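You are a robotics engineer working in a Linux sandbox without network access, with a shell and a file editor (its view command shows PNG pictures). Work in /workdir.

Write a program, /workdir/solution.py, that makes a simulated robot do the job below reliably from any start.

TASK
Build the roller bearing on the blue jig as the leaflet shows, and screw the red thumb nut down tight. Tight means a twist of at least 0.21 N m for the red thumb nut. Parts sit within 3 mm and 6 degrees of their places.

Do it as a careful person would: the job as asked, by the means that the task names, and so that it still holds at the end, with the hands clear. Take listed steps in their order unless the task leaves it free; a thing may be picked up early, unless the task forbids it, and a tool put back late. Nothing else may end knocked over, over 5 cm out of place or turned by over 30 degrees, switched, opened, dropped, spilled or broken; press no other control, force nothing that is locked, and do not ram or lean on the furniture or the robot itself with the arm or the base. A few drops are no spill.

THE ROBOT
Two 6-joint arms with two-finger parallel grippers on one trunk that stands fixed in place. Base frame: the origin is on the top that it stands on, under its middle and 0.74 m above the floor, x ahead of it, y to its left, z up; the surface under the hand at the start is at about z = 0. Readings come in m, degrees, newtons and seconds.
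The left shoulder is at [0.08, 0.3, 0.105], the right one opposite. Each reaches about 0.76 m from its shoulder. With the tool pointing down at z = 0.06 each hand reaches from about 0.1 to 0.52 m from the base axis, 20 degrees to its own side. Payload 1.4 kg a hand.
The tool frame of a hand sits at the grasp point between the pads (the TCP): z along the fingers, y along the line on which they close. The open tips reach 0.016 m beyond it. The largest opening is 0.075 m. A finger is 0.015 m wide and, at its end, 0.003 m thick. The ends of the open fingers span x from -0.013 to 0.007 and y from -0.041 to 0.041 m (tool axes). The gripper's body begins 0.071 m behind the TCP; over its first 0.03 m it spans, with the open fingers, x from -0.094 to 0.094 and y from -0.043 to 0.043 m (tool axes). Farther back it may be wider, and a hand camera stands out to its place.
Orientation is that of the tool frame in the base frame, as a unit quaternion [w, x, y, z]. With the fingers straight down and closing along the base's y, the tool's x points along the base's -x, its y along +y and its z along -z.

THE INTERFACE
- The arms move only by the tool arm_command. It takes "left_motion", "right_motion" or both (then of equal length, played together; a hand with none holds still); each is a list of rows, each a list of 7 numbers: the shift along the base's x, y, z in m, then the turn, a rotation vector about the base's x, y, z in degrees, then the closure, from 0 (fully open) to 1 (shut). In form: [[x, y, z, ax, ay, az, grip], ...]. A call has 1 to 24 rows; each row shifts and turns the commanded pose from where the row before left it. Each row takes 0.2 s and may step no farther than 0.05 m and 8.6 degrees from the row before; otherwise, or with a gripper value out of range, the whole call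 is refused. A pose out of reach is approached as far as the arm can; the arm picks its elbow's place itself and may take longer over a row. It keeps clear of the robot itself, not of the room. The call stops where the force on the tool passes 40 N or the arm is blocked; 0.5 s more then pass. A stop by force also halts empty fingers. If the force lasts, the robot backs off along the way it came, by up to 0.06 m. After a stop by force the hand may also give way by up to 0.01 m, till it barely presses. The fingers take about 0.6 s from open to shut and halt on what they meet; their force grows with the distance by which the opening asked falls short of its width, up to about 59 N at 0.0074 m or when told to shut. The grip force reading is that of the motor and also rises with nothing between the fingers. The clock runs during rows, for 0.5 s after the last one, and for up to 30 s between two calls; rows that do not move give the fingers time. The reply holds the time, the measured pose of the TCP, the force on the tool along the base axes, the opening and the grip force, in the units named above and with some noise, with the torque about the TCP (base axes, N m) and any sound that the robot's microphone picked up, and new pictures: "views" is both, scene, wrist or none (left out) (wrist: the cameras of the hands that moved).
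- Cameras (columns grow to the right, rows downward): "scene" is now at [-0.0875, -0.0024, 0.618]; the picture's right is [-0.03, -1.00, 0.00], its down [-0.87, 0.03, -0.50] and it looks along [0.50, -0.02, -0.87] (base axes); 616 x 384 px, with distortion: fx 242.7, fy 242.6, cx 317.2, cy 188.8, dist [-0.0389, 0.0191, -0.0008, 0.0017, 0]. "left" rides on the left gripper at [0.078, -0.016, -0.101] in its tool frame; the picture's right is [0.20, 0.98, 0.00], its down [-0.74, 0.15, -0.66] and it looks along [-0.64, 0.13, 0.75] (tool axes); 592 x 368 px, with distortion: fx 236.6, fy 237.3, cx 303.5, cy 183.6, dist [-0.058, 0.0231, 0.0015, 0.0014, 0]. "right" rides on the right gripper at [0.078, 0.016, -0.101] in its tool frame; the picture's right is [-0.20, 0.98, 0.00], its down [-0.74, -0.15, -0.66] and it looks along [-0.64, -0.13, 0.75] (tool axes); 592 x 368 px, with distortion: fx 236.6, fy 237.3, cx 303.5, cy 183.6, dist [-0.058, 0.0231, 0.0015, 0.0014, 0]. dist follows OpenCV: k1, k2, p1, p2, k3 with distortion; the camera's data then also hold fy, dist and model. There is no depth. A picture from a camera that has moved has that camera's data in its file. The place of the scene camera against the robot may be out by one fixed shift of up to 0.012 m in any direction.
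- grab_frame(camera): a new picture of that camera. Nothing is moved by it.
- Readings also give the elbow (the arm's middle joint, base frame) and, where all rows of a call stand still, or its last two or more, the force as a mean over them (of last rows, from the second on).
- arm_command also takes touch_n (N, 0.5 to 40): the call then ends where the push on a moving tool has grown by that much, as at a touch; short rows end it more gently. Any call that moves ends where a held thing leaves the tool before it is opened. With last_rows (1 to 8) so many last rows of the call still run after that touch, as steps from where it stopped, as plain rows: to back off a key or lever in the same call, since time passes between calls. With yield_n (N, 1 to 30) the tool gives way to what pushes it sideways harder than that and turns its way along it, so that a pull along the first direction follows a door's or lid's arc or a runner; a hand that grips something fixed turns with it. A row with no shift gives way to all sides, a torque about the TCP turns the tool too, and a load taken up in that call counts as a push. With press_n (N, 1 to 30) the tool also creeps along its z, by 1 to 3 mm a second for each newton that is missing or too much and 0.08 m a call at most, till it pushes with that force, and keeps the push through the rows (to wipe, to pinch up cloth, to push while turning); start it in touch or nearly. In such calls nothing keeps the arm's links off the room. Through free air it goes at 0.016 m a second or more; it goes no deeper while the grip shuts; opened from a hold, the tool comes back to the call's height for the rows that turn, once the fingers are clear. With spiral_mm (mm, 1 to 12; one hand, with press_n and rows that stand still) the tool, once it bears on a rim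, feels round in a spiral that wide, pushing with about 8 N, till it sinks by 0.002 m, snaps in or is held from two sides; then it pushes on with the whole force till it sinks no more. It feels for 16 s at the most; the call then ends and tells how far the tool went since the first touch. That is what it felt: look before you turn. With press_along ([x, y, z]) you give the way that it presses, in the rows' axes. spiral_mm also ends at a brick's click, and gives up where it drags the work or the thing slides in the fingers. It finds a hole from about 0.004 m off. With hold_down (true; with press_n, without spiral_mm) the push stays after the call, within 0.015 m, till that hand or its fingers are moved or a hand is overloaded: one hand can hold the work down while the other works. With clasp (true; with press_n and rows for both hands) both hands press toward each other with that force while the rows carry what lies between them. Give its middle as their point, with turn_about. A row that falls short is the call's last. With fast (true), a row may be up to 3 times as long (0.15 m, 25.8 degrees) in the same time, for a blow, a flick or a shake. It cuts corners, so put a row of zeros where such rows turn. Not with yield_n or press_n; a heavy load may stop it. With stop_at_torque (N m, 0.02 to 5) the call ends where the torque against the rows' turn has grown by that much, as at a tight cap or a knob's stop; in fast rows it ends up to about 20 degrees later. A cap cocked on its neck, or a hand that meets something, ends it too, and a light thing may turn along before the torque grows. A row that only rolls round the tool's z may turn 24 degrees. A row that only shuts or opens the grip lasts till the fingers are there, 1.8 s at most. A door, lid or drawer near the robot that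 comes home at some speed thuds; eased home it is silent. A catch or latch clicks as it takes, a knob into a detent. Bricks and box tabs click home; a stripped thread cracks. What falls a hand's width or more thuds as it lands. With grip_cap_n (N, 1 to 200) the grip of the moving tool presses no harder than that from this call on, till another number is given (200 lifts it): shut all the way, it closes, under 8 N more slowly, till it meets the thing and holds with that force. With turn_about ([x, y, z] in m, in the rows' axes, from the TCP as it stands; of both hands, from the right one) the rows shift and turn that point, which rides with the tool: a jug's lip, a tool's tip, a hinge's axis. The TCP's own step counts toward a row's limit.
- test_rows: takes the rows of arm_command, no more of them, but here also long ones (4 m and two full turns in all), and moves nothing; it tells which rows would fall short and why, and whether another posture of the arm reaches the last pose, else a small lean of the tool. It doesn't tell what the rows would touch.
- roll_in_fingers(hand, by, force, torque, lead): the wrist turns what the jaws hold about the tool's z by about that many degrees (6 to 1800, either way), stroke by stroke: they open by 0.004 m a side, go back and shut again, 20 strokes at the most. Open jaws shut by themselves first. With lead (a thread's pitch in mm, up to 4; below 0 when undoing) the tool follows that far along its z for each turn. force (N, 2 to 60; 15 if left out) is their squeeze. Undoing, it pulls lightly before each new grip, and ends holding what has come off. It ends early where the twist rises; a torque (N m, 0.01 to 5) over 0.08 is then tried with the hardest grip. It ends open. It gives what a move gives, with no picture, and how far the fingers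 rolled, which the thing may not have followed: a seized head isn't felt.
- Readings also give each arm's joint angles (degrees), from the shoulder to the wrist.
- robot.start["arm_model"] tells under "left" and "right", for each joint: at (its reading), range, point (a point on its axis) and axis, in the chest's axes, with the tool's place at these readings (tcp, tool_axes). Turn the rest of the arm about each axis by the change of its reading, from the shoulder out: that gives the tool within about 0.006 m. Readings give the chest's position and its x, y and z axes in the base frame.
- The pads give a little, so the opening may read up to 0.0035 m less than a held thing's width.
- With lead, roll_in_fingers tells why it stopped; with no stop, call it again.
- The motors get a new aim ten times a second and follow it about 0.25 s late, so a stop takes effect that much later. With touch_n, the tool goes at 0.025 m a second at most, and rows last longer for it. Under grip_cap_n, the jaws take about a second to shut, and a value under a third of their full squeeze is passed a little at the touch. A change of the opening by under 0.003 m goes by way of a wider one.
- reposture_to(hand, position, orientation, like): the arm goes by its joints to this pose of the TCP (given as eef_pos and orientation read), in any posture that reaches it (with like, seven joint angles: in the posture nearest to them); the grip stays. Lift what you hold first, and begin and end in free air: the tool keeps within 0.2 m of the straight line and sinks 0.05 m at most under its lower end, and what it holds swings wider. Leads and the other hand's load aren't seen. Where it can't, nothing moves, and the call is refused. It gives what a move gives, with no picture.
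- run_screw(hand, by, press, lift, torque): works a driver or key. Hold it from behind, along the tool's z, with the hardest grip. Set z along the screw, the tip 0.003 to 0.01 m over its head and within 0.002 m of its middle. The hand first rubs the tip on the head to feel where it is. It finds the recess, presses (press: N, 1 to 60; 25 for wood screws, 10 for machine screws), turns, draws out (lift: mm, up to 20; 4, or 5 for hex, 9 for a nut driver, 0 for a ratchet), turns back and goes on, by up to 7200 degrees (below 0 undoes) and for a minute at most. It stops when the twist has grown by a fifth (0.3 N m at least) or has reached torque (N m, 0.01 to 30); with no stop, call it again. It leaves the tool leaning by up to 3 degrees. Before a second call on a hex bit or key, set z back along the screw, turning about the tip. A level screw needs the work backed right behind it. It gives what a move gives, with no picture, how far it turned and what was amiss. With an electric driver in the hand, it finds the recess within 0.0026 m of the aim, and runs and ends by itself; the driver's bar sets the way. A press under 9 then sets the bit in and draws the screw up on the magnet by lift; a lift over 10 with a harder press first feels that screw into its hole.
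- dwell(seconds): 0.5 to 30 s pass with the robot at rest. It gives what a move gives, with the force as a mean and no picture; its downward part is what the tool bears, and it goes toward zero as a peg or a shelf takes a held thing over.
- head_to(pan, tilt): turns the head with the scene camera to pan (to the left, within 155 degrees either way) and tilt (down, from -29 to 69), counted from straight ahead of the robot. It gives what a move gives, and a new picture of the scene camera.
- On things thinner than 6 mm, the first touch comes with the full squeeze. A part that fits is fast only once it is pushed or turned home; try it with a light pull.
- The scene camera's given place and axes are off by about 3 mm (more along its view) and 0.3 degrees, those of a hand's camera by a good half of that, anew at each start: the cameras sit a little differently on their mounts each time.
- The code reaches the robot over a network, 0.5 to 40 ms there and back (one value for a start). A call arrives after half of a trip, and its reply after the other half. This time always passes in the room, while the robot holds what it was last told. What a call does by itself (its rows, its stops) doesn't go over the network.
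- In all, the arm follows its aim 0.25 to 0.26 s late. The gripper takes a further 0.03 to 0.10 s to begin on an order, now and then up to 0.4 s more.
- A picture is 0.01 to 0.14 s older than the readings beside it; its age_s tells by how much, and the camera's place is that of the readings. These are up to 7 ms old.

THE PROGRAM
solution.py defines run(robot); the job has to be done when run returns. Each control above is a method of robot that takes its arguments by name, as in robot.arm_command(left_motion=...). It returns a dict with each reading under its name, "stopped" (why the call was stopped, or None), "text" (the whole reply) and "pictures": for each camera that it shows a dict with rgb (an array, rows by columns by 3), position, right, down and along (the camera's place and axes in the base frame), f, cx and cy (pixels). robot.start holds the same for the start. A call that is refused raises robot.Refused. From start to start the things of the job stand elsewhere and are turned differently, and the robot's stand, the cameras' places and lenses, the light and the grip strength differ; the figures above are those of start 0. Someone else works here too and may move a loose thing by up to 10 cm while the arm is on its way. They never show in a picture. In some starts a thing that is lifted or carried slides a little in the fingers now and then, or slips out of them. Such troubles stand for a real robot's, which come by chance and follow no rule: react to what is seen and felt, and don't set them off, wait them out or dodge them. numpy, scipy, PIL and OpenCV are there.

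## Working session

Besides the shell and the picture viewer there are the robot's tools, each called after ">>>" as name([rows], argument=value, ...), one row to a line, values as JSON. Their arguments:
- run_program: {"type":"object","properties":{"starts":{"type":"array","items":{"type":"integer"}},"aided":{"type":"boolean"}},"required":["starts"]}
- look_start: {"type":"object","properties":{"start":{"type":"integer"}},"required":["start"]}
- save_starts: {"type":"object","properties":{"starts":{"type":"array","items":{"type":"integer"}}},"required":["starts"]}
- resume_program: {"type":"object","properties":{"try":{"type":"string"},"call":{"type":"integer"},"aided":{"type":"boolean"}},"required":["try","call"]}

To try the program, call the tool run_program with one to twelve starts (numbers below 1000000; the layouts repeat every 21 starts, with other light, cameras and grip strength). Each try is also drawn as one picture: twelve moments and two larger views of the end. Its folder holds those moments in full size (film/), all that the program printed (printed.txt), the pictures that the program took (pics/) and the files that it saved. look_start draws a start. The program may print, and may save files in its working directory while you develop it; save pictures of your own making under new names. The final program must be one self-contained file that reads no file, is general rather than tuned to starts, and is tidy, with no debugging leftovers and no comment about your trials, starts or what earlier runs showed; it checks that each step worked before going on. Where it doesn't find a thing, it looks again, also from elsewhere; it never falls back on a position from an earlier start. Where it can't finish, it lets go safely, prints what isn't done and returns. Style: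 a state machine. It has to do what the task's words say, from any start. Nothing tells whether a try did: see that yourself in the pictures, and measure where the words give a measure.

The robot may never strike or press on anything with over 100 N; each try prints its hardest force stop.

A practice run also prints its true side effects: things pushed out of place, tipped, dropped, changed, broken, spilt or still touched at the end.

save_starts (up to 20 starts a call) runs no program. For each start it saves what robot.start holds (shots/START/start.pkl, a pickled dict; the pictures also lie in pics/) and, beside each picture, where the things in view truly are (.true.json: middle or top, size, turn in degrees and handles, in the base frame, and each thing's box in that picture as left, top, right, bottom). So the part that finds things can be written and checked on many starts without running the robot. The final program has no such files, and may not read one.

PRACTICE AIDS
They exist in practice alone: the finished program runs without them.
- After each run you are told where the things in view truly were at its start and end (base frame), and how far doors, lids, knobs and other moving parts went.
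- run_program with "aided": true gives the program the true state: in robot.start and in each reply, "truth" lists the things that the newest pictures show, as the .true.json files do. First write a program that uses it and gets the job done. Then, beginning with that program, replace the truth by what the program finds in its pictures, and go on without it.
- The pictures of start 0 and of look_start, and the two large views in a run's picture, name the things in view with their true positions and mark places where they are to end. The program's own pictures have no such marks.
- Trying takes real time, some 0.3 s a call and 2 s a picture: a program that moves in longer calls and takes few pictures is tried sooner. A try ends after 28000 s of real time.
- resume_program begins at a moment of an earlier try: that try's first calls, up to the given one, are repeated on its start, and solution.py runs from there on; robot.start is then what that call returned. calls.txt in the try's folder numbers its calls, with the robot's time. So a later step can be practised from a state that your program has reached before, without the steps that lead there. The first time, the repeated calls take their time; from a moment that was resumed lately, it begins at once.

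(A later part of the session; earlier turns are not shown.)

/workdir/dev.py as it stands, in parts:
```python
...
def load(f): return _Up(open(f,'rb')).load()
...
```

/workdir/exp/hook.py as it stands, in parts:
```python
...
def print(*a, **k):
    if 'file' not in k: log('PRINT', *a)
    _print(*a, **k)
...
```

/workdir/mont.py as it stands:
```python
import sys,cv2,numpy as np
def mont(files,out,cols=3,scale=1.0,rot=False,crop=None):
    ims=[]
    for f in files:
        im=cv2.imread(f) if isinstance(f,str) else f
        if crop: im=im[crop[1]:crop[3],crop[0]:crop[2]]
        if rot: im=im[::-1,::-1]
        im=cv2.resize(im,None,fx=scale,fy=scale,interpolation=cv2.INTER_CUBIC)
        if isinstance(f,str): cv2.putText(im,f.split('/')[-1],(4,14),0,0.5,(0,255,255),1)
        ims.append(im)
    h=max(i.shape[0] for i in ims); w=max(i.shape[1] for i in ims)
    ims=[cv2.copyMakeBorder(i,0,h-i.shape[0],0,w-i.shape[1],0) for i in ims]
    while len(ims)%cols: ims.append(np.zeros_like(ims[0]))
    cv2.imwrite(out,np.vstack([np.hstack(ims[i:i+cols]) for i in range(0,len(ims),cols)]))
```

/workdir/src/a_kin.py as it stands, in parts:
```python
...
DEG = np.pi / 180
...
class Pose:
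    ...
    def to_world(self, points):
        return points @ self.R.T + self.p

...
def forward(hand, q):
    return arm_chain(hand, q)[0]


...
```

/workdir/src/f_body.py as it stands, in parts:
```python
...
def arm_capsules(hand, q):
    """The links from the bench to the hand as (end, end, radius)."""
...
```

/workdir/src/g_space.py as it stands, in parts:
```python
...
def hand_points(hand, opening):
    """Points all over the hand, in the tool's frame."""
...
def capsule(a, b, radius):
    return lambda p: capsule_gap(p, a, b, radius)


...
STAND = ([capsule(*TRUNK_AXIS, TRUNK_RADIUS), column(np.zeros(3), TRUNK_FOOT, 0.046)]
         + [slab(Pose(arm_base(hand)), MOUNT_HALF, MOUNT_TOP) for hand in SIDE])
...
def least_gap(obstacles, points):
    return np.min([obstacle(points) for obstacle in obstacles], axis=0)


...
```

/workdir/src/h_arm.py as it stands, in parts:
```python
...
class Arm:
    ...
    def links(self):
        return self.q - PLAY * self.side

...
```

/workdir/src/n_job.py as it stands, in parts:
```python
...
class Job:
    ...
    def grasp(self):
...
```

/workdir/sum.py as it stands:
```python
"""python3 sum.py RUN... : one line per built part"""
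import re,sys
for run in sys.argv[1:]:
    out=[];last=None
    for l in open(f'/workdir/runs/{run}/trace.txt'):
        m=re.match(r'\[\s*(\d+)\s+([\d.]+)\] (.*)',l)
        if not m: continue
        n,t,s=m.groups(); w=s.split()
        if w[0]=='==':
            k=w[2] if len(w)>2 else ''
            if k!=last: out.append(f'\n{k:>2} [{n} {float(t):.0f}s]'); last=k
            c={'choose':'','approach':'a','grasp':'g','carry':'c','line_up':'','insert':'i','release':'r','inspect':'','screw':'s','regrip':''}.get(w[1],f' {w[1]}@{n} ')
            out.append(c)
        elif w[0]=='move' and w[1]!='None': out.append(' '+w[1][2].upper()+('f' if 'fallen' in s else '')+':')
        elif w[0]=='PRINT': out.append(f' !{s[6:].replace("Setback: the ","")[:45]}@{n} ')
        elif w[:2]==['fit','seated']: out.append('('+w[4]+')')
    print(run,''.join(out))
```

View /workdir/v/a.png

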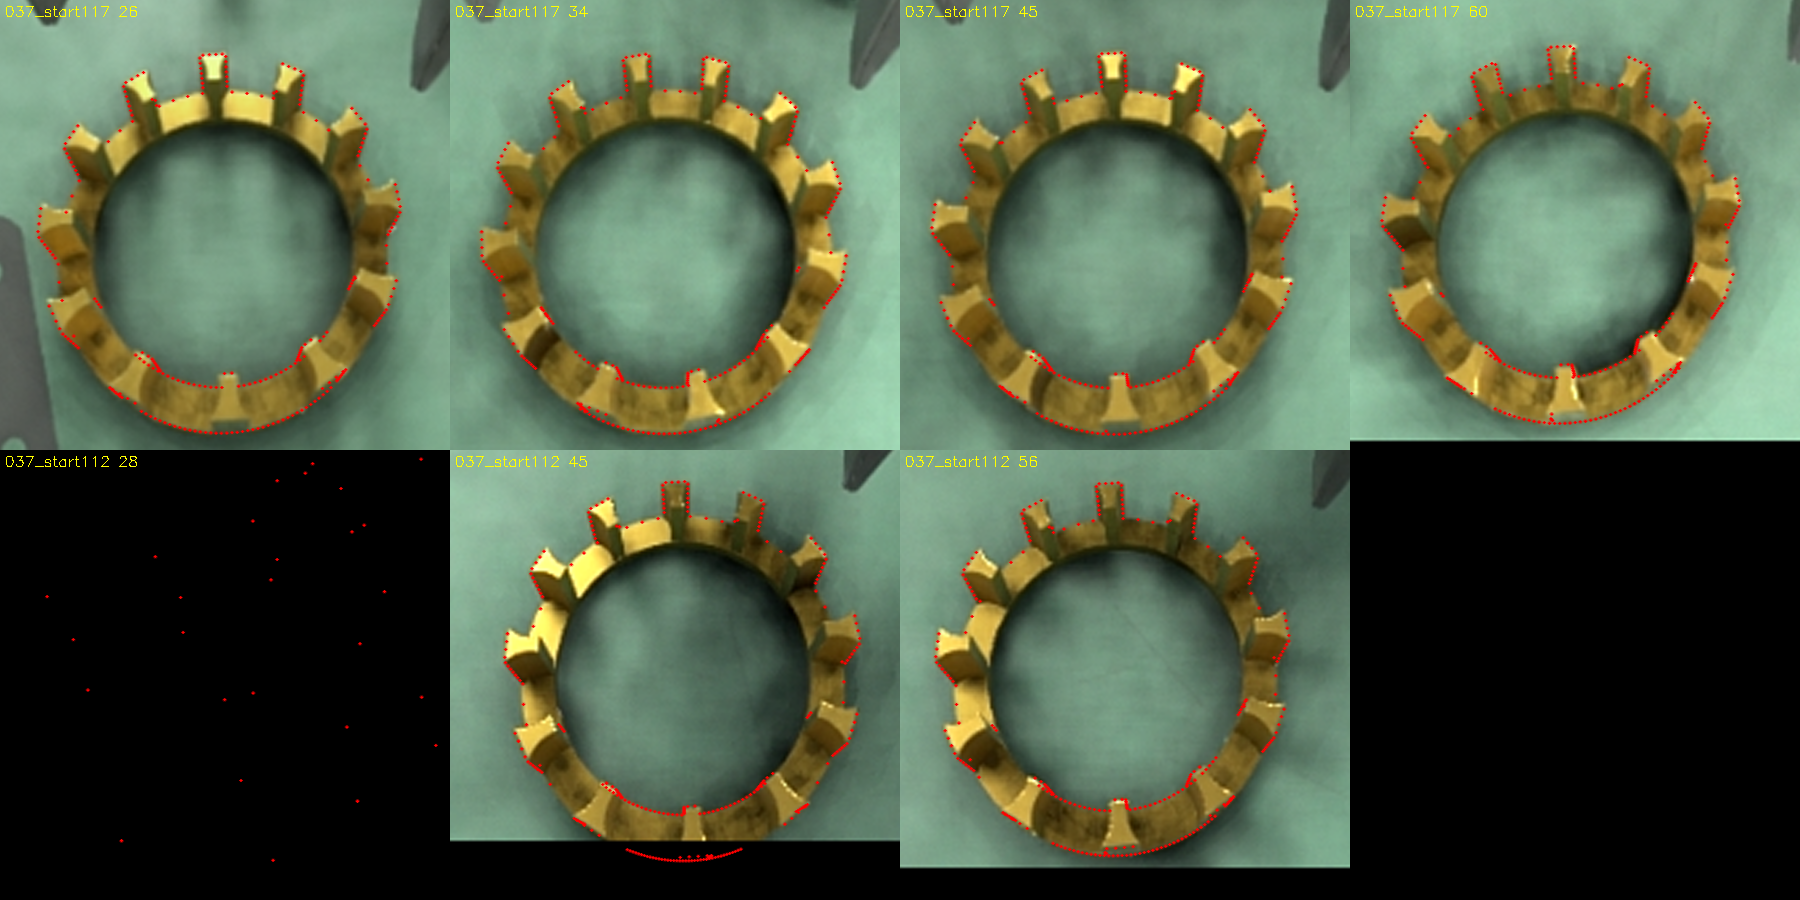

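```bash
cd /workdir && python3 sum.py 037_start117 | tail -8 | cut -c1-1500; grep -n "move\|PRINT\|STOP" runs/037_start117/trace.txt | tail -42 | cut -c1-330; grep -n "def arm_base" -A5 src/a_kin.py
```

```text
 6 [117 371s] L:agcir(0.90)
 7 [135 406s] L:agcir(0.46) press@151 
 8 [154 454s] R:ag set_down@165  R:agcir(0.96)
 9 [181 542s] R:agcir(1.00)
10 [204 581s] R:ag set_down@210  R:ag set_down@225  L:agcir(0.90)
11 [239 683s] L:agcir(1.00)
12 [249 708s] L:agcir(1.00)
13 [259 733s] R:ag !right arm stopped: right hand out of reach, a@263  recover@263  R:ag !right arm stopped: right hand out of reach, a@267  recover@267  R:a R:a !right arm stopped: right hand out of reach, a@271  recover@271  R:ag !right arm stopped: right hand out of reach, a@275  recover@275  R:ag !right arm stopped: right hand out of reach, a@279  recover@279  R:a !right arm stopped: right hand out of reach, a@282  recover@282  R:ag !right arm stopped: right hand out of reach, a@286  recover@286  R:ag !right arm stopped: right hand out of reach, a@290  recover@290  R:ag !right arm stopped: right hand out of reach, a@294  recover@294  L:ag !left arm stopped: left hand out of reach, app@301  recover@301  R:ag !right arm stopped: right hand out of reach, a@308  give_up@308  !Not done: roller, outer ring, angle ring, cla@311 
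182:[ 44  162.2]    move ('left', 'cage', array([280.  , 280.97,   0.  ]), 'pitch 0', 'cost 0.26', 'q', array([-9.41,  2.46, 22.19, 62.44, -0.56, 12.24]), 'direct', True) cpu 2.2
201:[ 54  186.2] PRINT Setback: the fingers did not get down beside the cage
210:[ 55  188.6]    move None cpu 2.3
226:[ 59  206.5]    move ('left', 'cage', array([281.19, 282.29,   0.  ]), 'pitch 0', 'cost 0.29', 'q', array([  5.82,   0.29,  24.53,  62.36,  -0.41, -32.43]), 'direct', True) cpu 2.1
300:[ 74  258.4]    move ('left', 'roller', array([165.68, 115.16,   0.  ]), 'pitch 0', 'cost 0.03', 'q', array([-62.75,  -4.54,  26.89,  64.17,  -1.03,  -2.8 ]), 'direct', True) cpu 1.0
347:[ 83  282.4]    move ('left', 'roller', array([114.37,  55.95,   0.  ]), 'pitch 0', 'cost 0.37', 'q', array([-73.62,   1.17,  21.16,  63.98,  -1.02, -43.58]), 'direct', True) cpu 1.5
399:[ 96  312.6]    move ('left', 'roller', array([394.02, 109.36,   0.  ]), 'pitch 0', 'cost 0.28', 'q', array([-30.83,  33.48, -20.05,  73.46,  -0.84,  -0.85]), 'direct', True) cpu 1.5
447:[107  342.6]    move ('left', 'roller', array([162.99,  34.12,   0.  ]), 'pitch 0', 'cost 0.03', 'q', array([-72.09,  11.36,   9.83,  65.11,  -1.1 ,   2.86]), 'direct', True) cpu 1.7
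496:[117  371.0]    move ('left', 'roller', array([444.33, 139.46,   0.  ]), 'pitch 0', 'cost 0.19', 'q', array([-29.07,  35.27, -22.81,  74.45,  -0.86,  60.95]), 'direct', True) cpu 1.1
553:[135  405.6]    move ('left', 'roller', array([ 356.69, -121.47,    0.  ]), 'pitch -5', 'cost 1.90', 'q', array([ -50.07,   52.41,  -51.55,   82.68,   -5.9 , -110.16]), 'direct', True) cpu 3.8
618:[154  454.1]    move ('right', 'roller', array([64.97, 45.17,  0.  ]), 'pitch -22', 'cost 1.92', 'q', array([ 76.09,  35.6 , -16.86,  85.48,  15.99,  43.84]), 'direct', False) cpu 9.7
672:[168  515.7]    move ('right', 'roller', array([ 292.08, -235.71,    0.  ]), 'pitch -5', 'cost 2.26', 'q', array([15.48,  9.39, 15.05, 72.13,  0.27, -3.56]), 'direct', True) cpu 0.9
730:[181  542.3]    move ('right', 'roller', array([ 469.86, -215.8 ,    0.  ]), 'pitch 0', 'cost 0.28', 'q', array([ 10.42,  46.14, -40.22,  84.32,   0.33,   6.32]), 'direct', True) cpu 0.6
796:[204  581.1]    move ('right', 'roller', array([87.18, -8.08,  0.  ]), 'pitch -15', 'cost 0.65', 'q', array([66.5 ,  7.37, 20.04, 66.12, 15.25, 77.21]), 'direct', False) cpu 2.2
828:[213  605.0]    move ('right', 'roller', array([ 518.7 , -131.77,    0.  ]), 'pitch -5', 'cost 1.93', 'q', array([ 12.82,  50.87, -47.28,  83.65,   5.93,  83.91]), 'direct', False) cpu 5.7
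865:[229  644.5]    move ('left', 'roller', array([120.5 , -17.21,   0.  ]), 'pitch 0', 'cost 0.14', 'q', array([-80.73,  19.88,  -1.29,  67.58,  -1.13,  -6.04]), 'direct', True) cpu 6.5
913:[239  682.9]    move ('left', 'roller', array([119.78,  44.28,   0.  ]), 'pitch 0', 'cost 0.09', 'q', array([-78.84,   6.7 ,  15.07,  64.4 ,  -1.14,  -4.14]), 'direct', True) cpu 0.8
962:[249  708.4]    move ('left', 'roller', array([134.72, -76.29,   0.  ]), 'pitch 0', 'cost 0.71', 'q', array([-80.2 ,  34.51, -22.96,  74.55,  -1.13,  -5.49]), 'direct', True) cpu 1.3
1009:[259  733.0]    move ('right', 'roller', array([  53.08, -172.33,    0.  ]), 'pitch -15', 'cost 1.93', 'q', array([84.59, -6.13, 33.91, 78.03,  2.94,  5.29]), 'direct', False) cpu 6.9
1020:[263  754.0] PRINT Setback: the right arm stopped: right hand out of reach, approached as far as the arm can
1029:[265  757.4]    move ('right', 'roller', array([  53.41, -173.87,    0.  ]), 'pitch -22', 'cost 3.65', 'q', array([ 97.21,   0.61,  31.05,  81.25,  -2.44, -11.22]), 'direct', False) cpu 7.1
1038:[267  770.8] PRINT Setback: the right arm stopped: right hand out of reach, approached as far as the arm can
1048:[269  774.3]    move ('right', 'roller', array([ 659.53, -323.27,    0.  ]), 'pitch 40', 'cost 1.28', 'q', array([ -2.66,  50.91, -42.05,  42.78,   1.64,  -5.92]), 'direct', False) cpu 6.0
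1055:[270  788.6]    move ('right', 'roller', array([  52.98, -173.6 ,    0.  ]), 'pitch -15', 'cost 4.19', 'q', array([109.11,  -8.79,  36.13,  77.31,  -6.12, -29.08]), 'direct', False) cpu 11.4
1058:[271  806.6] PRINT Setback: the right arm stopped: right hand out of reach, approached as far as the arm can
1068:[273  809.8]    move ('right', 'roller', array([  52.88, -173.82,    0.  ]), 'pitch -15', 'cost 4.71', 'q', array([84.57, -6.38, 34.24, 78.09,  2.96,  5.24]), 'direct', False) cpu 11.2
1076:[275  827.7] PRINT Setback: the right arm stopped: right hand out of reach, approached as far as the arm can
1085:[277  831.1]    move ('right', 'roller', array([  53.38, -173.52,    0.  ]), 'pitch -22', 'cost 6.40', 'q', array([ 97.2 ,   0.76,  30.92,  81.28,  -2.43, -11.27]), 'direct', False) cpu 11.6
1094:[279  848.3] PRINT Setback: the right arm stopped: right hand out of reach, approached as far as the arm can
1104:[281  851.8]    move ('right', 'roller', array([  53.39, -173.66,    0.  ]), 'pitch -15', 'cost 6.76', 'q', array([108.96,  -8.83,  36.16,  77.32,  -6.14, -29.23]), 'direct', False) cpu 13.8
1107:[282  869.6] PRINT Setback: the right arm stopped: right hand out of reach, approached as far as the arm can
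1117:[284  872.5]    move ('right', 'roller', array([  53.27, -173.79,    0.  ]), 'pitch -15', 'cost 7.20', 'q', array([71.99, -9.36, 36.76, 77.24,  7.26, 22.19]), 'direct', False) cpu 17.0
1125:[286  897.0] PRINT Setback: the right arm stopped: right hand out of reach, approached as far as the arm can
1134:[288  900.5]    move ('right', 'roller', array([  53.23, -174.17,    0.  ]), 'pitch -15', 'cost 7.28', 'q', array([84.42, -6.47, 34.34, 78.11,  2.93,  5.09]), 'direct', False) cpu 13.7
1142:[290  920.2] PRINT Setback: the right arm stopped: right hand out of reach, approached as far as the arm can
1151:[292  923.7]    move ('right', 'roller', array([  52.98, -173.86,    0.  ]), 'pitch -22', 'cost 9.00', 'q', array([ 97.26,   0.69,  31.  ,  81.29,  -2.39, -11.23]), 'direct', False) cpu 16.8
1160:[294  946.4] PRINT Setback: the right arm stopped: right hand out of reach, approached as far as the arm can
1170:[296  949.9]    move ('left', 'roller', array([  52.93, -173.85,    0.  ]), 'pitch 30', 'cost 9.39', 'q', array([-94.67,  25.83,  -8.15,  39.64,   8.5 , -17.96]), 'direct', False) cpu 17.4
1182:[301  988.8] PRINT Setback: the left arm stopped: left hand out of reach, approached as far as the arm can
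1191:[303  992.0]    move ('right', 'roller', array([  53.44, -174.22,    0.  ]), 'pitch -15', 'cost 9.79', 'q', array([84.34, -6.45, 34.35, 78.1 ,  2.91,  5.02]), 'direct', False) cpu 9.5
1203:[308 1021.4] PRINT Setback: the right arm stopped: right hand out of reach, approached as far as the arm can
1210:[311 1029.9] PRINT Not done: roller, outer ring, angle ring, clamp disc, thumb nut
114:def arm_base(hand):
115-    return np.array([0.06, 0.3 * SIDE[hand], 0.105])
116-
117-
118-def arm_chain(hand, q):
119-    """The tool's pose and the places of shoulder, elbow and both wrist joints."""
```

```bash
cd /workdir && cat src/a_kin.py | sed -n 85,202p; cat exp/k10.py; cat exp/p1.py
```

```text
    def nudged(self, twist):
        """Shifted by twist[:3] and turned about its origin by twist[3:]."""
        return Pose(self.p + twist[:3], rot_vec(twist[3:]) @ self.R)

    def twist_to(self, other):
        return np.r_[other.p - self.p, vec_of(other.R @ self.R.T)]

    @property
    def yaw(self):
        return float(np.arctan2(self.R[1, 0], self.R[0, 0]))

    @property
    def tilt(self):
        return float(np.arccos(np.clip(self.R[2, 2], -1, 1)))


FINGERS_DOWN = np.diag([-1.0, 1.0, -1.0])
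FLANGE_TO_TOOL = np.array([[0, 0, 1.0], [0, 1, 0], [-1, 0, 0]])
WRIST_TO_TCP = np.array([0.044, 0.0, 0.1663])
SIDE = {"left": 1, "right": -1}
UPPER_ARM, FOREARM, WRIST_LINK = 0.264, np.array([0.245, 0.0, 0.06]), 0.074


def tool_axes(yaw, pitch=0.0, roll=0.0):
    """Fingers down, the camera looking along yaw; pitch tips them that way."""
    return rot_z(yaw) @ rot_y(-pitch) @ rot_x(roll) @ FINGERS_DOWN


def arm_base(hand):
    return np.array([0.06, 0.3 * SIDE[hand], 0.105])


def arm_chain(hand, q):
    """The tool's pose and the places of shoulder, elbow and both wrist joints."""
    R = rot_z(q[0])
    shoulder = arm_base(hand) + R[:, 0] * 0.02
    R = R @ rot_y(q[1])
    elbow = shoulder + R[:, 2] * UPPER_ARM
    R = R @ rot_y(q[2])
    wrist = elbow + R @ FOREARM
    R = R @ rot_y(q[3])
    swivel = wrist + R[:, 0] * WRIST_LINK
    R = R @ rot_z(q[4]) @ rot_x(q[5]) @ FLANGE_TO_TOOL
    return Pose(swivel + R @ WRIST_TO_TCP, R), (shoulder, elbow, wrist, swivel)


def forward(hand, q):
    return arm_chain(hand, q)[0]


def inverse(hand, tool):
    """The elbow-up joint angles for a pose of the tool; None if it is too far."""
    w = tool.p - tool.R @ WRIST_TO_TCP - arm_base(hand)
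    swing = np.arctan2(w[1], w[0])
    m = rot_z(-swing) @ tool.R @ FLANGE_TO_TOOL.T
    dip = np.arctan2(-m[2, 0], m[0, 0])
    r = np.hypot(w[0], w[1]) - 0.02 - WRIST_LINK * np.cos(dip)
    z = w[2] + WRIST_LINK * np.sin(dip)
    d = np.hypot(r, z)
    c = (UPPER_ARM ** 2 + d * d - FOREARM @ FOREARM) / (2 * UPPER_ARM * d)
    if abs(c) > 1:
        return None
    lean = np.arctan2(r, z) - np.arccos(c)
    rise = np.arctan2(z - UPPER_ARM * np.cos(lean), r - UPPER_ARM * np.sin(lean))
    bend = np.arctan2(FOREARM[2], FOREARM[0]) - rise - lean
    return np.array([swing, lean, bend, dip - lean - bend,
                     np.arcsin(np.clip(m[1, 0], -1, 1)), np.arctan2(-m[1, 2], m[1, 1])])


def joint_twists(hand, q, point):
    """How each joint (a column) shifts a point that rides on the tool, and turns the tool."""
    tool, (shoulder, elbow, wrist, swivel) = arm_chain(hand, q)
    across = heading(q[0] + np.pi / 2)
    axes = np.array([UP, across, across, across, np.cross(unit(swivel - wrist), across), tool.R[:, 2]])
    places = np.array([arm_base(hand), shoulder, elbow, wrist, swivel, swivel])
    return np.vstack([np.cross(axes, point - places).T, axes.T])


NO_LOAD = (0.0, np.zeros(3))


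def weight_torques(hand, q, load=NO_LOAD):
    """Roughly what the links and a load (mass, place in the hand) put on each joint, in N m."""
    tool, (shoulder, elbow, wrist, swivel) = arm_chain(hand, q)
    lumps = np.array([(shoulder + elbow) / 2, (elbow + wrist) / 2, (wrist + swivel) / 2,
                      swivel + tool.R @ [0.01, 0, 0.06], tool.to_world(load[1])])
    carried = np.triu(np.ones((6, 5)), -1)
    carried[5, 3] = 1
    weights = carried * [1.4, 1.0, 0.45, 1.2, load[0]] * 9.81
    twists = joint_twists(hand, q, np.zeros(3))
    return -(weights * (twists[2][:, None] + np.cross(twists[3:].T[:, None], lumps)[..., 2])).sum(1)


def joints_of_reply(hand, reply):
    """The joint angles that agree best with all of an arm's rounded readings."""
    a, s, turn = reply[hand + "_joint angles"], SIDE[hand], reply[hand + "_orientation"]
    q = np.array([-s * a[0], a[1], a[3] - 90, a[4], s * (a[5] - 90), -s * a[6]]) * DEG
    told = Pose(reply[hand + "_eef_pos"], Rotation.from_quat([*turn[1:], turn[0]]).as_matrix())
    tool = forward(hand, q)
    slope = np.vstack([joint_twists(hand, q, tool.p), np.eye(6)])
    miss = np.r_[tool.twist_to(told), np.zeros(6)]
    weight = 1 / np.repeat([0.1 * MM, 0.05 * DEG, 0.035 * DEG, 0.035 * DEG], 3)
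    return q + np.linalg.lstsq(slope * weight[:, None], miss * weight, rcond=None)[0]


def reading_of_joints(hand, q):
    s, d = SIDE[hand], q / DEG
    return [float(v) for v in (-s * d[0], d[1], 0, d[2] + 90, d[3], 90 + s * d[4], -s * d[5])]


JOINT_LOW = np.array([-140, -60, -70, -88, -88, -118]) * DEG
JOINT_HIGH = np.array([140, 110, 85, 88, 88, 118]) * DEG


def joint_room(q):
    """How far the nearest joint is from its end; below zero past it."""
    return -1.0 if q is None else float(np.minimum(q - JOINT_LOW, JOINT_HIGH - q).min())
import sys; sys.path.insert(0,'/workdir'); sys.path.insert(0,'/workdir/exp')
from k9 import *
for i,kind,xy in ((3,ROLLER,(0.086,-0.18)),(12,ROLLER,(0.052,-0.172)),(7,ANGLE,(0.058,0.17))):
  for seed in map(int,sys.argv[1:]):
    pl=setup(i,seed); p=Part(kind,Pose([*xy,0])); pl.bench.loose=[p]; t=time.process_time(); m=pl.relay(p,pl.hands); z=[(h.eye.zeros[3:5]/DEG).round().tolist() for h in pl.hands]
    if m is None: print(i,z,'FAIL'); continue
    h=m.hand; tool=m.pick.pose@m.grip; pts=hand_points(h.name,kind.widths[0]); sp=pl.space(h,True,p); q=h.posture(tool,False)
    w=find_way(pl.space(h),h.eye,park_posture(h.name),m.pick.above,pts)
    print(i,z,h.name,'pitch %.0f yaw %.0f cost %.1f'%(np.arcsin(m.grip.R[0,2])/DEG,m.pick.pose.yaw/DEG,m.cost),'ahead %.0f'%(m.grip.to_world(PAD)[0]*1e3),'room %.1f %.1f'%tuple(sp.room(h.eye,[x],pts,True)*1e3 for x in (q,m.pick.above)),'way',w and len(w),'%.0fs'%(time.process_time()-t),flush=True)
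import sys; sys.path.insert(0,'/workdir')
from dev import *
NAMES={'bearing roller':ROLLER,'ribbed inner ring':INNER,'brass cage':CAGE,'wide outer ring':OUTER,'clamp disc':DISC,'thin angle ring':ANGLE,'red thumb nut':NUT}
class R: pass
import os; SEED=int(os.environ.get('SEED',0))
def sim(i,verbose=False):
    rb=R(); rb.start=start(i); hands=[Hand(rb,n) for n in SIDE]
    rng=np.random.default_rng(i+SEED)
    for h in hands: h.eye.first_zeros=rng.normal(size=6)*np.array([.4,.3,.3,3.5,2,2])*DEG*(SEED>0)
    jig,tray,lf,T=pickle.load(open(f'shots/{i}/lay.pkl','rb'))
    b=Bench(jig,tray,lf,[h.eye for h in hands]); b.loose=[Part(NAMES[t['name']],Pose([*t['centre'][:2],0],rot_z(t['yaw']*DEG))) for t in T]
    pl=Planner(b,hands); out=[]; t0=time.process_time()
    for h in hands: h.arm.q=park_posture(h.name)
    out.append('S%d,%d'%tuple(len(pl.sighting_postures(h,6)) for h in hands)); busy=pl.builder
    while b.next_kind and len(out)<45:
        k=b.next_kind
        if not any(p.kind is k for p in b.loose):
            e=pl.entries(k); out.append('(%s%s%s)'%(k.name[0],'[%d]'%len(pl.stroke(e[0][1],e[0][2])) if k is NUT and e else '','%.0f'%(np.arcsin(e[0][2].R[0,2])/DEG) if e else 'X')); b.built.append(Part(k,Pose(b.seat(k)))); continue
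        m=pl.next_move(busy,b.loose)
        if m is None: p=[p for p in b.loose if p.kind is k][0]; out.append('FAIL:%s%s'%(k.name,p.pose.p[:2])); b.forget(p); b.built.append(Part(k,Pose(b.seat(k)))); continue
        busy=m.hand; pitch=np.arcsin(m.grip.R[0,2])/DEG; tag=m.hand.name[0].upper()+k.name[0]+('%.0f'%pitch if abs(pitch)>1 else '')
        pl.other(m.hand).arm.q=park_posture(pl.other(m.hand).name); q0=m.hand.arm.q; w=find_way(pl.space(m.hand),m.hand.eye,q0,m.pick.above,hand_points(m.hand.name,k.widths[0])); m.hand.arm.q=m.pick.above; m.hand.hold(m.part,m.grip.inv())
        st=pl.entering(m.hand,k,m.grip) if m.direct else pl.leaving(m.hand,m.part,m.grip)
        w2=find_way(pl.space(m.hand),m.hand.eye,m.pick.above,st.above,m.hand.points(k.widths[2])); m.hand.hold(None,None); m.hand.arm.q=st.above; pl.other(m.hand).arm.q=park_posture(pl.other(m.hand).name)
        if k is NUT and m.direct: tag+='[%d]'%len(pl.stroke(m.hand,m.grip))
        tag+='!'*(w is None)+'?'*(w2 is None)
        if m.direct: b.forget(m.part); m.part.pose=Pose(b.seat(k)); b.built.append(m.part); out.append(tag)
        else: m.part.pose=Pose(st.pose.p); m.part.brought=True; out.append(tag+'>')
        if verbose: print(tag,m.cost,st.pose.p,m.pick.above/DEG,st.above/DEG)
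    print(i,[(h.eye.zeros[3:5]/DEG).round().tolist() for h in hands],' '.join(out),'%.0fs'%(time.process_time()-t0),flush=True)
if __name__=='__main__':
    for i in map(int,sys.argv[1:]): sim(i,len(sys.argv)==2)
```

```bash
cd /workdir && awk -F'[][]' '$2+0>=259 && $2+0<=302' runs/037_start117/trace.txt | grep -v "fit \|look\|== \|built\|miss" | cut -c1-200; ls runs/037_start117/job2[5-9]* runs/037_start117/job30*; cat exp/k9.py
```

```text
[259  733.0]     arm_command left 8 p [231.  130.7 112.4] w 19.4 F [-1.1, 1.4, -0.5] T 0.0 4.9s
[259  733.0]    move ('right', 'roller', array([  53.08, -172.33,    0.  ]), 'pitch -15', 'cost 1.93', 'q', array([84.59, -6.13, 33.91, 78.03,  2.94,  5.29]), 'direct', False) cpu 6.9
[260  745.7]     arm_command left 23 p [  8.  570.9 146.7] w 74.4 F [-0.3, -2.7, -0.9] T -0.03 10.4s
[261  751.2]     arm_command right 24 p [  58.6 -172.    88.8] w 31.8 F [0.9, 2.2, -0.9] T 0.01 4.9s
[262  752.0]     arm_command right 1 p [  58.9 -171.8   88.8] w 31.8 F [-0.6, 0.8, 0.2] T -0.01 2.1s
[263  754.0]     arm_command right 7 p [  58.8 -174.1   77.7] w 31.8 F [-0.1, 0.0, 0.4] T -0.03 2.1s
[263  754.0] PRINT Setback: the right arm stopped: right hand out of reach, approached as far as the arm can
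[264  755.0]     reposture_to right 0 p [  97.2 -167.5   87.1] w 31.8 F [-0.6, -1.5, -0.7] T 0.0 1.1s
[265  757.4]     arm_command right 9 p [  58.3 -173.6  111. ] w 31.8 F [0.6, 0.0, 0.1] T -0.01 3.9s
[265  757.4]    move ('right', 'roller', array([  53.41, -173.87,    0.  ]), 'pitch -22', 'cost 3.65', 'q', array([ 97.21,   0.61,  31.05,  81.25,  -2.44, -11.22]), 'direct', False) cpu 7.1
[266  769.0]     arm_command right 7 p [  59.2 -169.9   87.6] w 31.8 F [0.3, 0.5, 0.0] T -0.03 11.8s
[267  770.8]     arm_command right 7 p [  58.9 -170.1   84.3] w 31.8 F [0.1, -0.1, 0.6] T -0.03 1.8s
[267  770.8] PRINT Setback: the right arm stopped: right hand out of reach, approached as far as the arm can
[268  771.7]     reposture_to right 0 p [  63.4 -175.    99.2] w 31.8 F [0.0, -0.9, -0.8] T -0.03 1.8s
[269  774.3]     arm_command right 10 p [  58.8 -171.   109.7] w 31.8 F [0.1, 1.1, -0.2] T -0.01 3.9s
[269  774.3]    move ('right', 'roller', array([ 659.53, -323.27,    0.  ]), 'pitch 40', 'cost 1.28', 'q', array([ -2.66,  50.91, -42.05,  42.78,   1.64,  -5.92]), 'direct', False) cpu 6.0
[270  788.6]     arm_command right 24 p [ 649.9 -332.5   73.2] w 31.8 F [-0.1, -1.3, 0.5] T 0.03 13.5s
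[270  788.6]    move ('right', 'roller', array([  52.98, -173.6 ,    0.  ]), 'pitch -15', 'cost 4.19', 'q', array([109.11,  -8.79,  36.13,  77.31,  -6.12, -29.08]), 'direct', False) cpu 11.4
[271  806.6]     arm_command right 24 p [  68.9 -140.9   95.7] w 31.8 F [0.0, 2.0, 0.6] T -0.05 15.4s
[271  806.6] PRINT Setback: the right arm stopped: right hand out of reach, approached as far as the arm can
[272  807.6]     reposture_to right 0 p [ 111.7 -107.   116.9] w 31.8 F [-0.2, -1.6, -0.5] T 0.03 1.1s
[273  809.8]     arm_command right 8 p [  68.4 -142.6  110. ] w 31.8 F [0.2, 1.0, 0.5] T -0.04 3.8s
[273  809.8]    move ('right', 'roller', array([  52.88, -173.82,    0.  ]), 'pitch -15', 'cost 4.71', 'q', array([84.57, -6.38, 34.24, 78.09,  2.96,  5.24]), 'direct', False) cpu 11.2
[274  825.5]     arm_command right 10 p [  60.2 -172.7   86.8] w 31.8 F [0.0, 0.1, 0.1] T 0.04 14.0s
[275  827.7]     arm_command right 7 p [  60.2 -175.3   78.3] w 31.8 F [0.4, 0.1, 1.3] T 0.0 2.1s
[275  827.7] PRINT Setback: the right arm stopped: right hand out of reach, approached as far as the arm can
[276  828.6]     reposture_to right 0 p [  60.8 -163.5   88.4] w 31.8 F [0.5, -1.9, -1.7] T 0.01 1.0s
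[277  831.1]     arm_command right 10 p [  59.8 -177.   110.1] w 31.8 F [0.6, 0.6, 0.2] T 0.01 3.6s
[277  831.1]    move ('right', 'roller', array([  53.38, -173.52,    0.  ]), 'pitch -22', 'cost 6.40', 'q', array([ 97.2 ,   0.76,  30.92,  81.28,  -2.43, -11.27]), 'direct', False) cpu 11.6
[278  846.4]     arm_command right 7 p [  59.8 -170.    87.9] w 31.8 F [0.4, 0.9, 0.4] T 0.03 13.7s
[279  848.3]     arm_command right 7 p [  59.7 -170.4   82.4] w 31.8 F [-0.3, -0.8, 1.5] T -0.04 1.7s
[279  848.3] PRINT Setback: the right arm stopped: right hand out of reach, approached as far as the arm can
[280  849.2]     reposture_to right 0 p [  65.  -174.9   99.5] w 31.8 F [0.4, -0.2, -0.9] T -0.03 1.0s
[281  851.8]     arm_command right 10 p [  59.1 -171.   110.5] w 31.8 F [0.4, 0.7, -0.5] T -0.02 4.2s
[281  851.8]    move ('right', 'roller', array([  53.39, -173.66,    0.  ]), 'pitch -15', 'cost 6.76', 'q', array([108.96,  -8.83,  36.16,  77.32,  -6.14, -29.23]), 'direct', False) cpu 13.8
[282  869.6]     arm_command right 7 p [  58.4 -169.3  107.1] w 31.8 F [0.5, 2.1, -0.5] T -0.02 15.6s
[282  869.6] PRINT Setback: the right arm stopped: right hand out of reach, approached as far as the arm can
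[283  870.5]     reposture_to right 0 p [  68.8 -171.6  104.9] w 31.8 F [-0.5, 0.5, 0.9] T 0.01 1.2s
[284  872.5]     arm_command right 7 p [  58.4 -169.5  109.5] w 31.8 F [0.2, -0.3, 0.2] T -0.02 3.4s
[284  872.5]    move ('right', 'roller', array([  53.27, -173.79,    0.  ]), 'pitch -15', 'cost 7.20', 'q', array([71.99, -9.36, 36.76, 77.24,  7.26, 22.19]), 'direct', False) cpu 17.0
[285  895.5]     arm_command right 12 p [  62.7 -171.5   86.9] w 31.8 F [-0.1, 0.4, 0.8] T -0.03 19.9s
[286  897.0]     arm_command right 7 p [  62.  -174.4   78.6] w 31.8 F [-0.1, 0.7, 0.8] T 0.02 1.5s
[286  897.0] PRINT Setback: the right arm stopped: right hand out of reach, approached as far as the arm can
[287  897.9]     reposture_to right 0 p [  56.2 -173.4   89.4] w 31.8 F [0.1, -1.1, -0.6] T -0.03 1.0s
[288  900.5]     arm_command right 10 p [  61.2 -173.7  109.6] w 31.8 F [-1.0, 0.2, -0.4] T 0.03 3.9s
[288  900.5]    move ('right', 'roller', array([  53.23, -174.17,    0.  ]), 'pitch -15', 'cost 7.28', 'q', array([84.42, -6.47, 34.34, 78.11,  2.93,  5.09]), 'direct', False) cpu 13.7
[289  918.0]     arm_command right 7 p [  60.  -173.3   86.9] w 31.8 F [0.2, 0.0, 0.1] T -0.02 15.4s
[290  920.2]     arm_command right 7 p [  60.  -173.4   75.7] w 31.8 F [0.2, -0.7, 1.1] T 0.0 1.9s
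[290  920.2] PRINT Setback: the right arm stopped: right hand out of reach, approached as far as the arm can
[291  921.1]     reposture_to right 0 p [  66.9 -174.1   98. ] w 31.8 F [-0.3, -0.7, -1.2] T 0.0 1.0s
[292  923.7]     arm_command right 10 p [  59.6 -174.2  109.8] w 31.8 F [-0.5, -0.5, -0.5] T -0.01 3.7s
[292  923.7]    move ('right', 'roller', array([  52.98, -173.86,    0.  ]), 'pitch -22', 'cost 9.00', 'q', array([ 97.26,   0.69,  31.  ,  81.29,  -2.39, -11.23]), 'direct', False) cpu 16.8
[293  944.6]     arm_command right 7 p [  58.4 -169.2   87.5] w 31.8 F [0.1, -0.8, -0.5] T 0.01 17.7s
[294  946.4]     arm_command right 7 p [  58.2 -169.    86. ] w 31.8 F [1.2, 0.8, 1.4] T -0.03 1.7s
[294  946.4] PRINT Setback: the right arm stopped: right hand out of reach, approached as far as the arm can
[295  947.3]     reposture_to right 0 p [  65.2 -174.    99.7] w 31.8 F [0.2, 0.2, -0.6] T 0.02 1.2s
[296  949.9]     arm_command right 10 p [  58.  -170.2  109.8] w 31.8 F [0.6, 0.7, -0.7] T -0.01 4.4s
[296  949.9]    move ('left', 'roller', array([  52.93, -173.85,    0.  ]), 'pitch 30', 'cost 9.39', 'q', array([-94.67,  25.83,  -8.15,  39.64,   8.5 , -17.96]), 'direct', False) cpu 17.4
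[297  976.1]     arm_command right 24 p [  83.5 -566.4  141.1] w 75.0 F [-1.8, 2.2, -0.8] T -0.01 21.3s
[298  977.1]     arm_command right 2 p [  10.8 -574.6  147.5] w 75.0 F [0.9, 2.4, -2.5] T 0.0 2.0s
[299  982.7]     arm_command left 24 p [428.7 125.3 112.9] w 31.9 F [-3.9, 0.1, -1.6] T -0.05 5.2s
[300  986.5]     arm_command left 16 p [  27.8 -180.    97.4] w 31.9 F [-0.5, 0.7, -0.4] T -0.03 5.2s
[301  988.8]     arm_command left 9 p [  33.7 -181.5   85.3] w 31.9 F [-0.4, -0.2, 1.1] T 0.03 2.3s
[301  988.8] PRINT Setback: the left arm stopped: left hand out of reach, approached as far as the arm can
[302  989.7]     reposture_to left 0 p [  71.  -184.9   98.4] w 31.9 F [-0.2, 2.2, 0.0] T 0.0 1.0s
runs/037_start117/job250.pkl
runs/037_start117/job255.pkl
runs/037_start117/job256.pkl
runs/037_start117/job257.pkl
runs/037_start117/job258.pkl
runs/037_start117/job259.pkl
runs/037_start117/job262.pkl
runs/037_start117/job263.pkl
runs/037_start117/job265.pkl
runs/037_start117/job266.pkl
runs/037_start117/job267.pkl
runs/037_start117/job269.pkl
runs/037_start117/job270.pkl
runs/037_start117/job271.pkl
runs/037_start117/job273.pkl
runs/037_start117/job274.pkl
runs/037_start117/job275.pkl
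runs/037_start117/job277.pkl
runs/037_start117/job278.pkl
runs/037_start117/job279.pkl
runs/037_start117/job281.pkl
runs/037_start117/job282.pkl
runs/037_start117/job284.pkl
runs/037_start117/job285.pkl
runs/037_start117/job286.pkl
runs/037_start117/job288.pkl
runs/037_start117/job289.pkl
runs/037_start117/job290.pkl
runs/037_start117/job292.pkl
runs/037_start117/job293.pkl
runs/037_start117/job294.pkl
runs/037_start117/job296.pkl
runs/037_start117/job300.pkl
runs/037_start117/job301.pkl
runs/037_start117/job303.pkl
runs/037_start117/job307.pkl
import sys; sys.path.insert(0,'/workdir'); sys.path.insert(0,'/workdir/exp')
from p1 import *
def setup(i,seed):
    rb=R(); rb.start=start(i); hands=[Hand(rb,n) for n in SIDE]; rng=np.random.default_rng(i+seed)
    for h in hands: h.eye.first_zeros=rng.normal(size=6)*np.array([.4,.3,.3,3.5,2,2])*DEG*(seed>0); h.arm.q=park_posture(h.name)
    jig,tray,lf,T=pickle.load(open(f'shots/{i}/lay.pkl','rb')); b=Bench(jig,tray,lf,[h.eye for h in hands]); return Planner(b,hands)
if __name__=='__main__':
  for i,seed,kind,xy in ((3,200,ROLLER,(0.086,-0.18)),(3,300,ROLLER,(0.086,-0.18)),(12,300,ROLLER,(0.052,-0.172)),(7,400,ANGLE,(0.058,0.17))):
    pl=setup(i,seed)
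    for h in pl.hands:
        sp=pl.space(h,True); pts=hand_points(h.name,kind.widths[0]); res=[]
        for pitch in range(-35,56,5):
            grip=grip_pose(kind.pinch,pitch*DEG)
            for yaw in range(0,360,5):
                tool=Pose([*xy,0],rot_z(yaw*DEG))@grip; q=h.posture(tool,False)
                if q is None: continue
                g=sp.gap(tool.to_world(pts)+UP*np.array([0,0.012,0.03])[:,None,None]).min()
                if g<0.001: continue
                r0=sp.room(h.eye,[q],pts,True); ab=h.raised(tool,CARRY_LEVEL,False); r1=-1 if ab is None else sp.room(h.eye,[ab,(q+ab)/2],pts,True)
                res.append((min(r0,r1),pitch,yaw,g*1e3,r0*1e3,r1*1e3,q[3]/DEG,q[5]/DEG))
        print(i,seed,h.name,h.eye.zeros[3:5]/DEG)
        for r in sorted(res)[::-1][:3]: print('    ',np.round(r[1:],1))
        for r in sorted(res,key=lambda r:-r[4])[:1]: print('   low',np.round(r[1:],1))
```

```bash
cd /workdir && cat > exp/q2.py <<'E'
from dev import *
class Stop(Exception): pass
def gaps(name,q,opening):
    pts=forward(name,q).to_world(hand_points(name,opening)); links=arm_capsules(name,q)
    return np.array([o(pts).min() for o in STAND]+[capsule(*links[k])(pts).min() for k in (0,1)]+[min(least_gap(STAND,np.linspace(a,b,8)).min()-r for a,b,r in links[2:])])*1e3
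for n in (262,266,274,278,285,289,293,300):
    job,state,_=load(f'runs/037_start117/job{n}.pkl'); h=job.hand; arm=h.arm
    def send(aims,*a,**k):
        print(n,state,h.name,'zeros',np.round(h.eye.zeros/DEG,1))
        for q in [arm.q]+aims[:5]: print('   ',np.round(forward(h.name,q).p*1e3,1),np.round(gaps(h.name,q,arm.opening),1))
        raise Stop
    arm.send=send
    try: job.grasp()
    except Stop: pass
E
python3 -c "exec(open('exp/q2.py').read())"
```

```text
262 grasp right zeros [ 0.5 -0.3 -0.2 -0.8 -0.1  4.4]
    [  58.9 -171.8   88.7] [ 42.   70.3 242.7  16.1  46.6  31.   76.6]
    [  58.6 -174.5   67.9] [ 39.6  52.2 244.7  10.6  30.8  25.9  58.8]
    [  58.6 -174.9   52.3] [ 37.5  37.2 245.1  10.2  21.1  22.9  55.1]
    [  58.5 -175.4   36.8] [ 34.3  22.3 245.6   9.7  13.9  20.   39.7]
    [  58.5 -175.6   28.8] [ 32.8  14.3 245.8   9.5  11.6  18.7  34.8]
    [  58.5 -175.6   28.8] [ 32.8  14.3 245.8   9.5  11.6  18.7  34.8]
266 grasp right zeros [ 0.5 -0.2 -0.3 -0.9 -0.1  4.4]
    [  59.1 -169.9   87.6] [ 30.5  57.8 231.   16.2  49.2  24.1  27.4]
    [  61.7 -171.3   68.4] [ 30.2  37.3 231.6   9.8  36.1  21.1  19.5]
    [  61.8 -171.7   52.9] [ 28.3  22.5 232.    9.3  25.4  19.2  15.2]
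    [  61.8 -172.2   37.3] [ 26.8  15.5 232.4   8.9  16.6  17.7  11.1]
    [  61.8 -172.4   29.4] [ 26.4  15.8 232.6   8.7  13.1  17.2   8.9]
    [  61.8 -172.4   29.4] [ 26.4  15.8 232.6   8.7  13.1  17.2   8.9]
274 grasp right zeros [ 0.5 -0.3 -0.2 -0.9 -0.1  4.4]
    [  60.2 -172.8   86.8] [ 43.   68.2 243.5  14.2  44.6  29.8  77.5]
    [  59.3 -174.6   67.9] [ 40.4  52.5 244.3  10.2  31.6  26.8  58.8]
    [  56.8 -174.7   52.5] [ 37.5  37.3 244.5  10.   22.5  24.1  55. ]
    [  56.7 -175.2   37. ] [ 34.7  22.5 244.9   9.6  15.4  21.3  39.7]
    [  55.  -175.5   29. ] [ 31.4  14.6 245.5   9.5  13.1  20.1  33.4]
    [  55.  -175.5   29. ] [ 31.4  14.6 245.5   9.5  13.1  20.1  33.4]
278 grasp right zeros [ 0.5 -0.3 -0.2 -0.9 -0.1  4.4]
    [  59.7 -170.    87.9] [ 31.1  58.3 231.1  16.5  49.1  24.2  28.2]
    [  61.5 -171.1   68.5] [ 30.   37.4 231.3  10.   36.2  21.2  19.4]
    [  61.5 -171.5   53. ] [ 28.   22.6 231.8   9.6  25.6  19.3  15.2]
    [  61.6 -171.9   37.4] [ 26.6  15.2 232.2   9.2  16.8  17.9  11.1]
    [  61.6 -172.1   29.5] [ 26.1  15.4 232.4   9.   13.3  17.4   8.9]
    [  61.6 -172.1   29.5] [ 26.1  15.4 232.4   9.   13.3  17.4   8.9]
285 grasp right zeros [ 0.5 -0.2 -0.2 -0.9 -0.1  4.4]
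    [  62.7 -171.5   87. ] [ 90.6  72.9 247.9  12.8  48.2  59.1  78.5]
    [  59.  -172.2   68.4] [ 85.3  60.1 249.1   6.7  47.7  57.1  58.9]
    [  58.8 -172.6   52.8] [ 82.9  58.  249.6   6.3  47.2  56.6  43.3]
    [  58.7 -173.1   37.3] [ 82.7  58.2 250.    5.9  47.2  53.8  38.6]
    [  56.9 -173.3   29.3] [ 81.1  55.9 249.6   5.7  45.   52.5  39.1]
    [  56.9 -173.3   29.3] [ 81.1  55.9 249.6   5.7  45.   52.5  39.1]
289 grasp right zeros [ 0.5 -0.2 -0.2 -0.9 -0.1  4.4]
    [  60.  -173.3   86.9] [ 43.2  68.2 244.1  14.3  44.3  29.6  77.6]
    [  59.  -174.6   67.8] [ 39.2  52.1 245.5  10.9  29.6  24.4  58.8]
    [  59.  -175.    52.2] [ 36.3  37.2 245.9  10.5  19.6  21.4  55.2]
    [  59.  -175.5   36.7] [ 33.2  22.2 246.4  10.   12.3  18.5  39.6]
    [  58.9 -175.7   28.7] [ 31.8  14.3 246.6   9.8  10.   17.2  33.8]
    [  58.9 -175.7   28.7] [ 31.8  14.3 246.6   9.8  10.   17.2  33.8]
293 grasp right zeros [ 0.5 -0.2 -0.2 -0.9 -0.1  4.4]
    [  58.3 -169.2   87.5] [ 29.7  57.5 230.3  16.1  49.6  24.5  26.5]
    [  61.3 -171.3   68.5] [ 30.   37.3 231.5   9.8  36.1  21.1  19.3]
    [  61.3 -171.7   52.9] [ 28.1  22.6 231.9   9.4  25.5  19.2  15. ]
    [  61.4 -172.1   37.4] [ 26.7  15.3 232.3   9.   16.7  17.8  10.9]
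    [  61.4 -172.3   29.5] [ 26.2  15.5 232.5   8.8  13.2  17.3   8.7]
    [  61.4 -172.3   29.5] [ 26.2  15.5 232.5   8.8  13.2  17.3   8.7]
300 grasp left zeros [ 0.5 -0.2  0.3  3.6  0.2  0.8]
    [  27.8 -180.    97.4] [ 14.2  83.1 238.7  21.5 268.9 244.5  50.1]
    [  29.  -179.   107.5] [ 10.8  90.3 235.8  31.6 266.9 244.3  53.6]
    [  36.9 -180.3   99.2] [ 11.6  79.9 236.6  23.1 266.4 249.4  56.7]
    [  37.  -179.2   73.5] [ 13.6  61.2 238.3   4.1 266.4 249.4  52.1]
    [  37.  -178.7   57. ] [ 13.4  44.9 237.9   2.2 266.9 254.5  48.2]
    [  37.  -178.3   41.4] [ 13.5  29.3 237.5   1.6 268.  259.4  44.4]
```

```bash
cd /workdir && grep -l test_rows exp/*.py | xargs ls -lt | head -5; f=$(grep -l test_rows exp/*.py | xargs ls -t | head -1); cat $f; cat build.py
```

```text
-rw-r--r-- 1 agent agent 2853 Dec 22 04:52 exp/t_q4.py
-rw-r--r-- 1 agent agent 1095 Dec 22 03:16 exp/t_q2.py
-rw-r--r-- 1 agent agent 1564 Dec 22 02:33 exp/t_rows.py
import pickle,time
def run(robot):
    arms={n:Arm(robot,n) for n in SIDE}; R=arms['right']; L=arms['left']; out=[]; rng=np.random.default_rng(1); t0=time.time()
    def probe(arm,poses,tag):
        qs=[inverse(arm.name,p) for p in poses]; ok=[joint_room(q)>1*DEG for q in qs]
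        if not any(ok): return 0
        a=ok.index(True); b=ok.index(False,a) if False in ok[a:] else len(ok); qs=qs[a:b]
        if len(qs)<6: return 0
        way=between(arm.aim,qs[0],1e9 if 0 else np.abs(qs[0]-arm.aim).max()/2.99)[:-1]
        P=[forward(arm.name,q) for q in [arm.aim]+way+qs]
        rows=[[*(a.twist_to(b)/np.repeat([1,DEG],3)).tolist(),arm.grip] for a,b in zip(P,P[1:])]
        try: r=robot.test_rows(**{arm.name+'_motion':rows})
        except robot.Refused as e: print(tag,'refused',e); return 0
        out.append((tag,arm.name,np.array(way+qs),r['text'],R.q,L.q,arm.opening)); return 1
    U=rng.uniform
    def place(arm,swing,opening,r=0.3,z=0.14,pitch=10):
        arm.follow([(inverse(arm.name,Pose(arm_base(arm.name)*[1,1,0]+heading(swing*DEG)*r+UP*z,tool_axes(swing*DEG,pitch*DEG))),BRISK)],opening)
    def axes(a,pitches,J6=110): return rot_z(a)@rot_y(-U(*pitches)*DEG)@rot_x(U(-25,25)*DEG*(U()<0.6))@rot_z(U(-J6,J6)*DEG)@FINGERS_DOWN
    def own(arm,swing,n):
        k=0
        while k<n:
            a=(swing+U(-20,20))*DEG; A=axes(a,(-28,15)); z=U(0.008,0.05) if U()<0.6 else U(0.05,0.13)
            k+=probe(arm,[Pose(arm_base(arm.name)*[1,1,0]+heading(a)*r+UP*z,A) for r in np.linspace(0.23,0.07,22)],'own')
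    place(R,-100,0.075,0.28,0.15)
    for swing,op in ((0,0.075),(-45,0.032),(60,0.032),(100,0.075)): place(L,swing,op); own(L,swing,45)
    print('own',time.time()-t0,flush=True); pickle.dump(out,open('rows.pkl','wb'))
    place(L,0,0.032); place(L,-55,0.032,0.42,0.14,15)
    k=0
    while k<130:
        d=heading(U(0,90)*DEG); end=arm_base('right')*[1,1,0]+UP*(U(0.008,0.05) if U()<0.7 else U(0.05,0.12))+np.array([U(-.02,.02),U(0,.04),0]); v=end+d*0.12-arm_base('left'); A=axes(np.arctan2(v[1],v[0]),(-5,45))
        k+=probe(L,[Pose(end+d*r,A) for r in np.linspace(0.2,0.04,22)],'other')
    print('other',time.time()-t0,flush=True); pickle.dump(out,open('rows.pkl','wb'))
    place(L,-55,0.075,0.27,0.14,5); k=0
    while k<80:
        d=heading(U(-20,100)*DEG); end=UP*(U(0.008,0.05) if U()<0.6 else U(0.05,0.14)); v=end+d*0.1-arm_base('left'); A=axes(np.arctan2(v[1],v[0]),(-10,30))
        k+=probe(L,[Pose(end+d*r,A) for r in np.linspace(0.19,0.03,22)],'trunk')
    print('trunk',time.time()-t0,flush=True); pickle.dump(out,open('rows.pkl','wb'))
    place(L,-90,0.032,0.2,0.1,-5); own(L,-90,45)
    place(L,0,0.075); place(L,100,0.075,0.28,0.15); place(R,0,0.032); own(R,0,30);place(R,45,0.075); own(R,45,30)
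    print('all',time.time()-t0,flush=True); pickle.dump(out,open('rows.pkl','wb')); print(len(out))
"""python3 build.py [final] [resume=runs/x/jobN.pkl] [state=name] [stop=expr] [extra=file]"""
import sys,glob,re
o=dict(a.split('=',1) if '=' in a else (a,1) for a in sys.argv[1:])
s=''.join(open(f).read() for f in sorted(glob.glob('/workdir/src/*.py')))
if 'final' not in o:
    job=s[s.index("# ---- states"):]; states=[n for n in re.findall(r"    def (\w+)\(self\):",job) if re.search(r"self\.%s\b(?![(.])"%n,s[s.index("class Job"):]) or n=="begin"]; states=[n for n in states if n not in ('entry',)]
    if 'extra' in o: s+=open(o['extra']).read()
    s+=f"\nSTATES={states!r}\nSAVE=('choose','carry','line_up','insert','screw','recover','grasp','set_down','release')\nRESUME={('/workdir/'+o['resume']) if 'resume' in o else None!r}\nRESUME_STATE={o.get('state')!r}\nSTOP={'lambda job,name: '+o['stop'] if 'stop' in o else None}\n"+open('/workdir/exp/hook.py').read()
    print(states)
compile(s,'solution.py','exec'); open('/workdir/solution.py','w').write(s); print(len(s.splitlines()),'lines')
```

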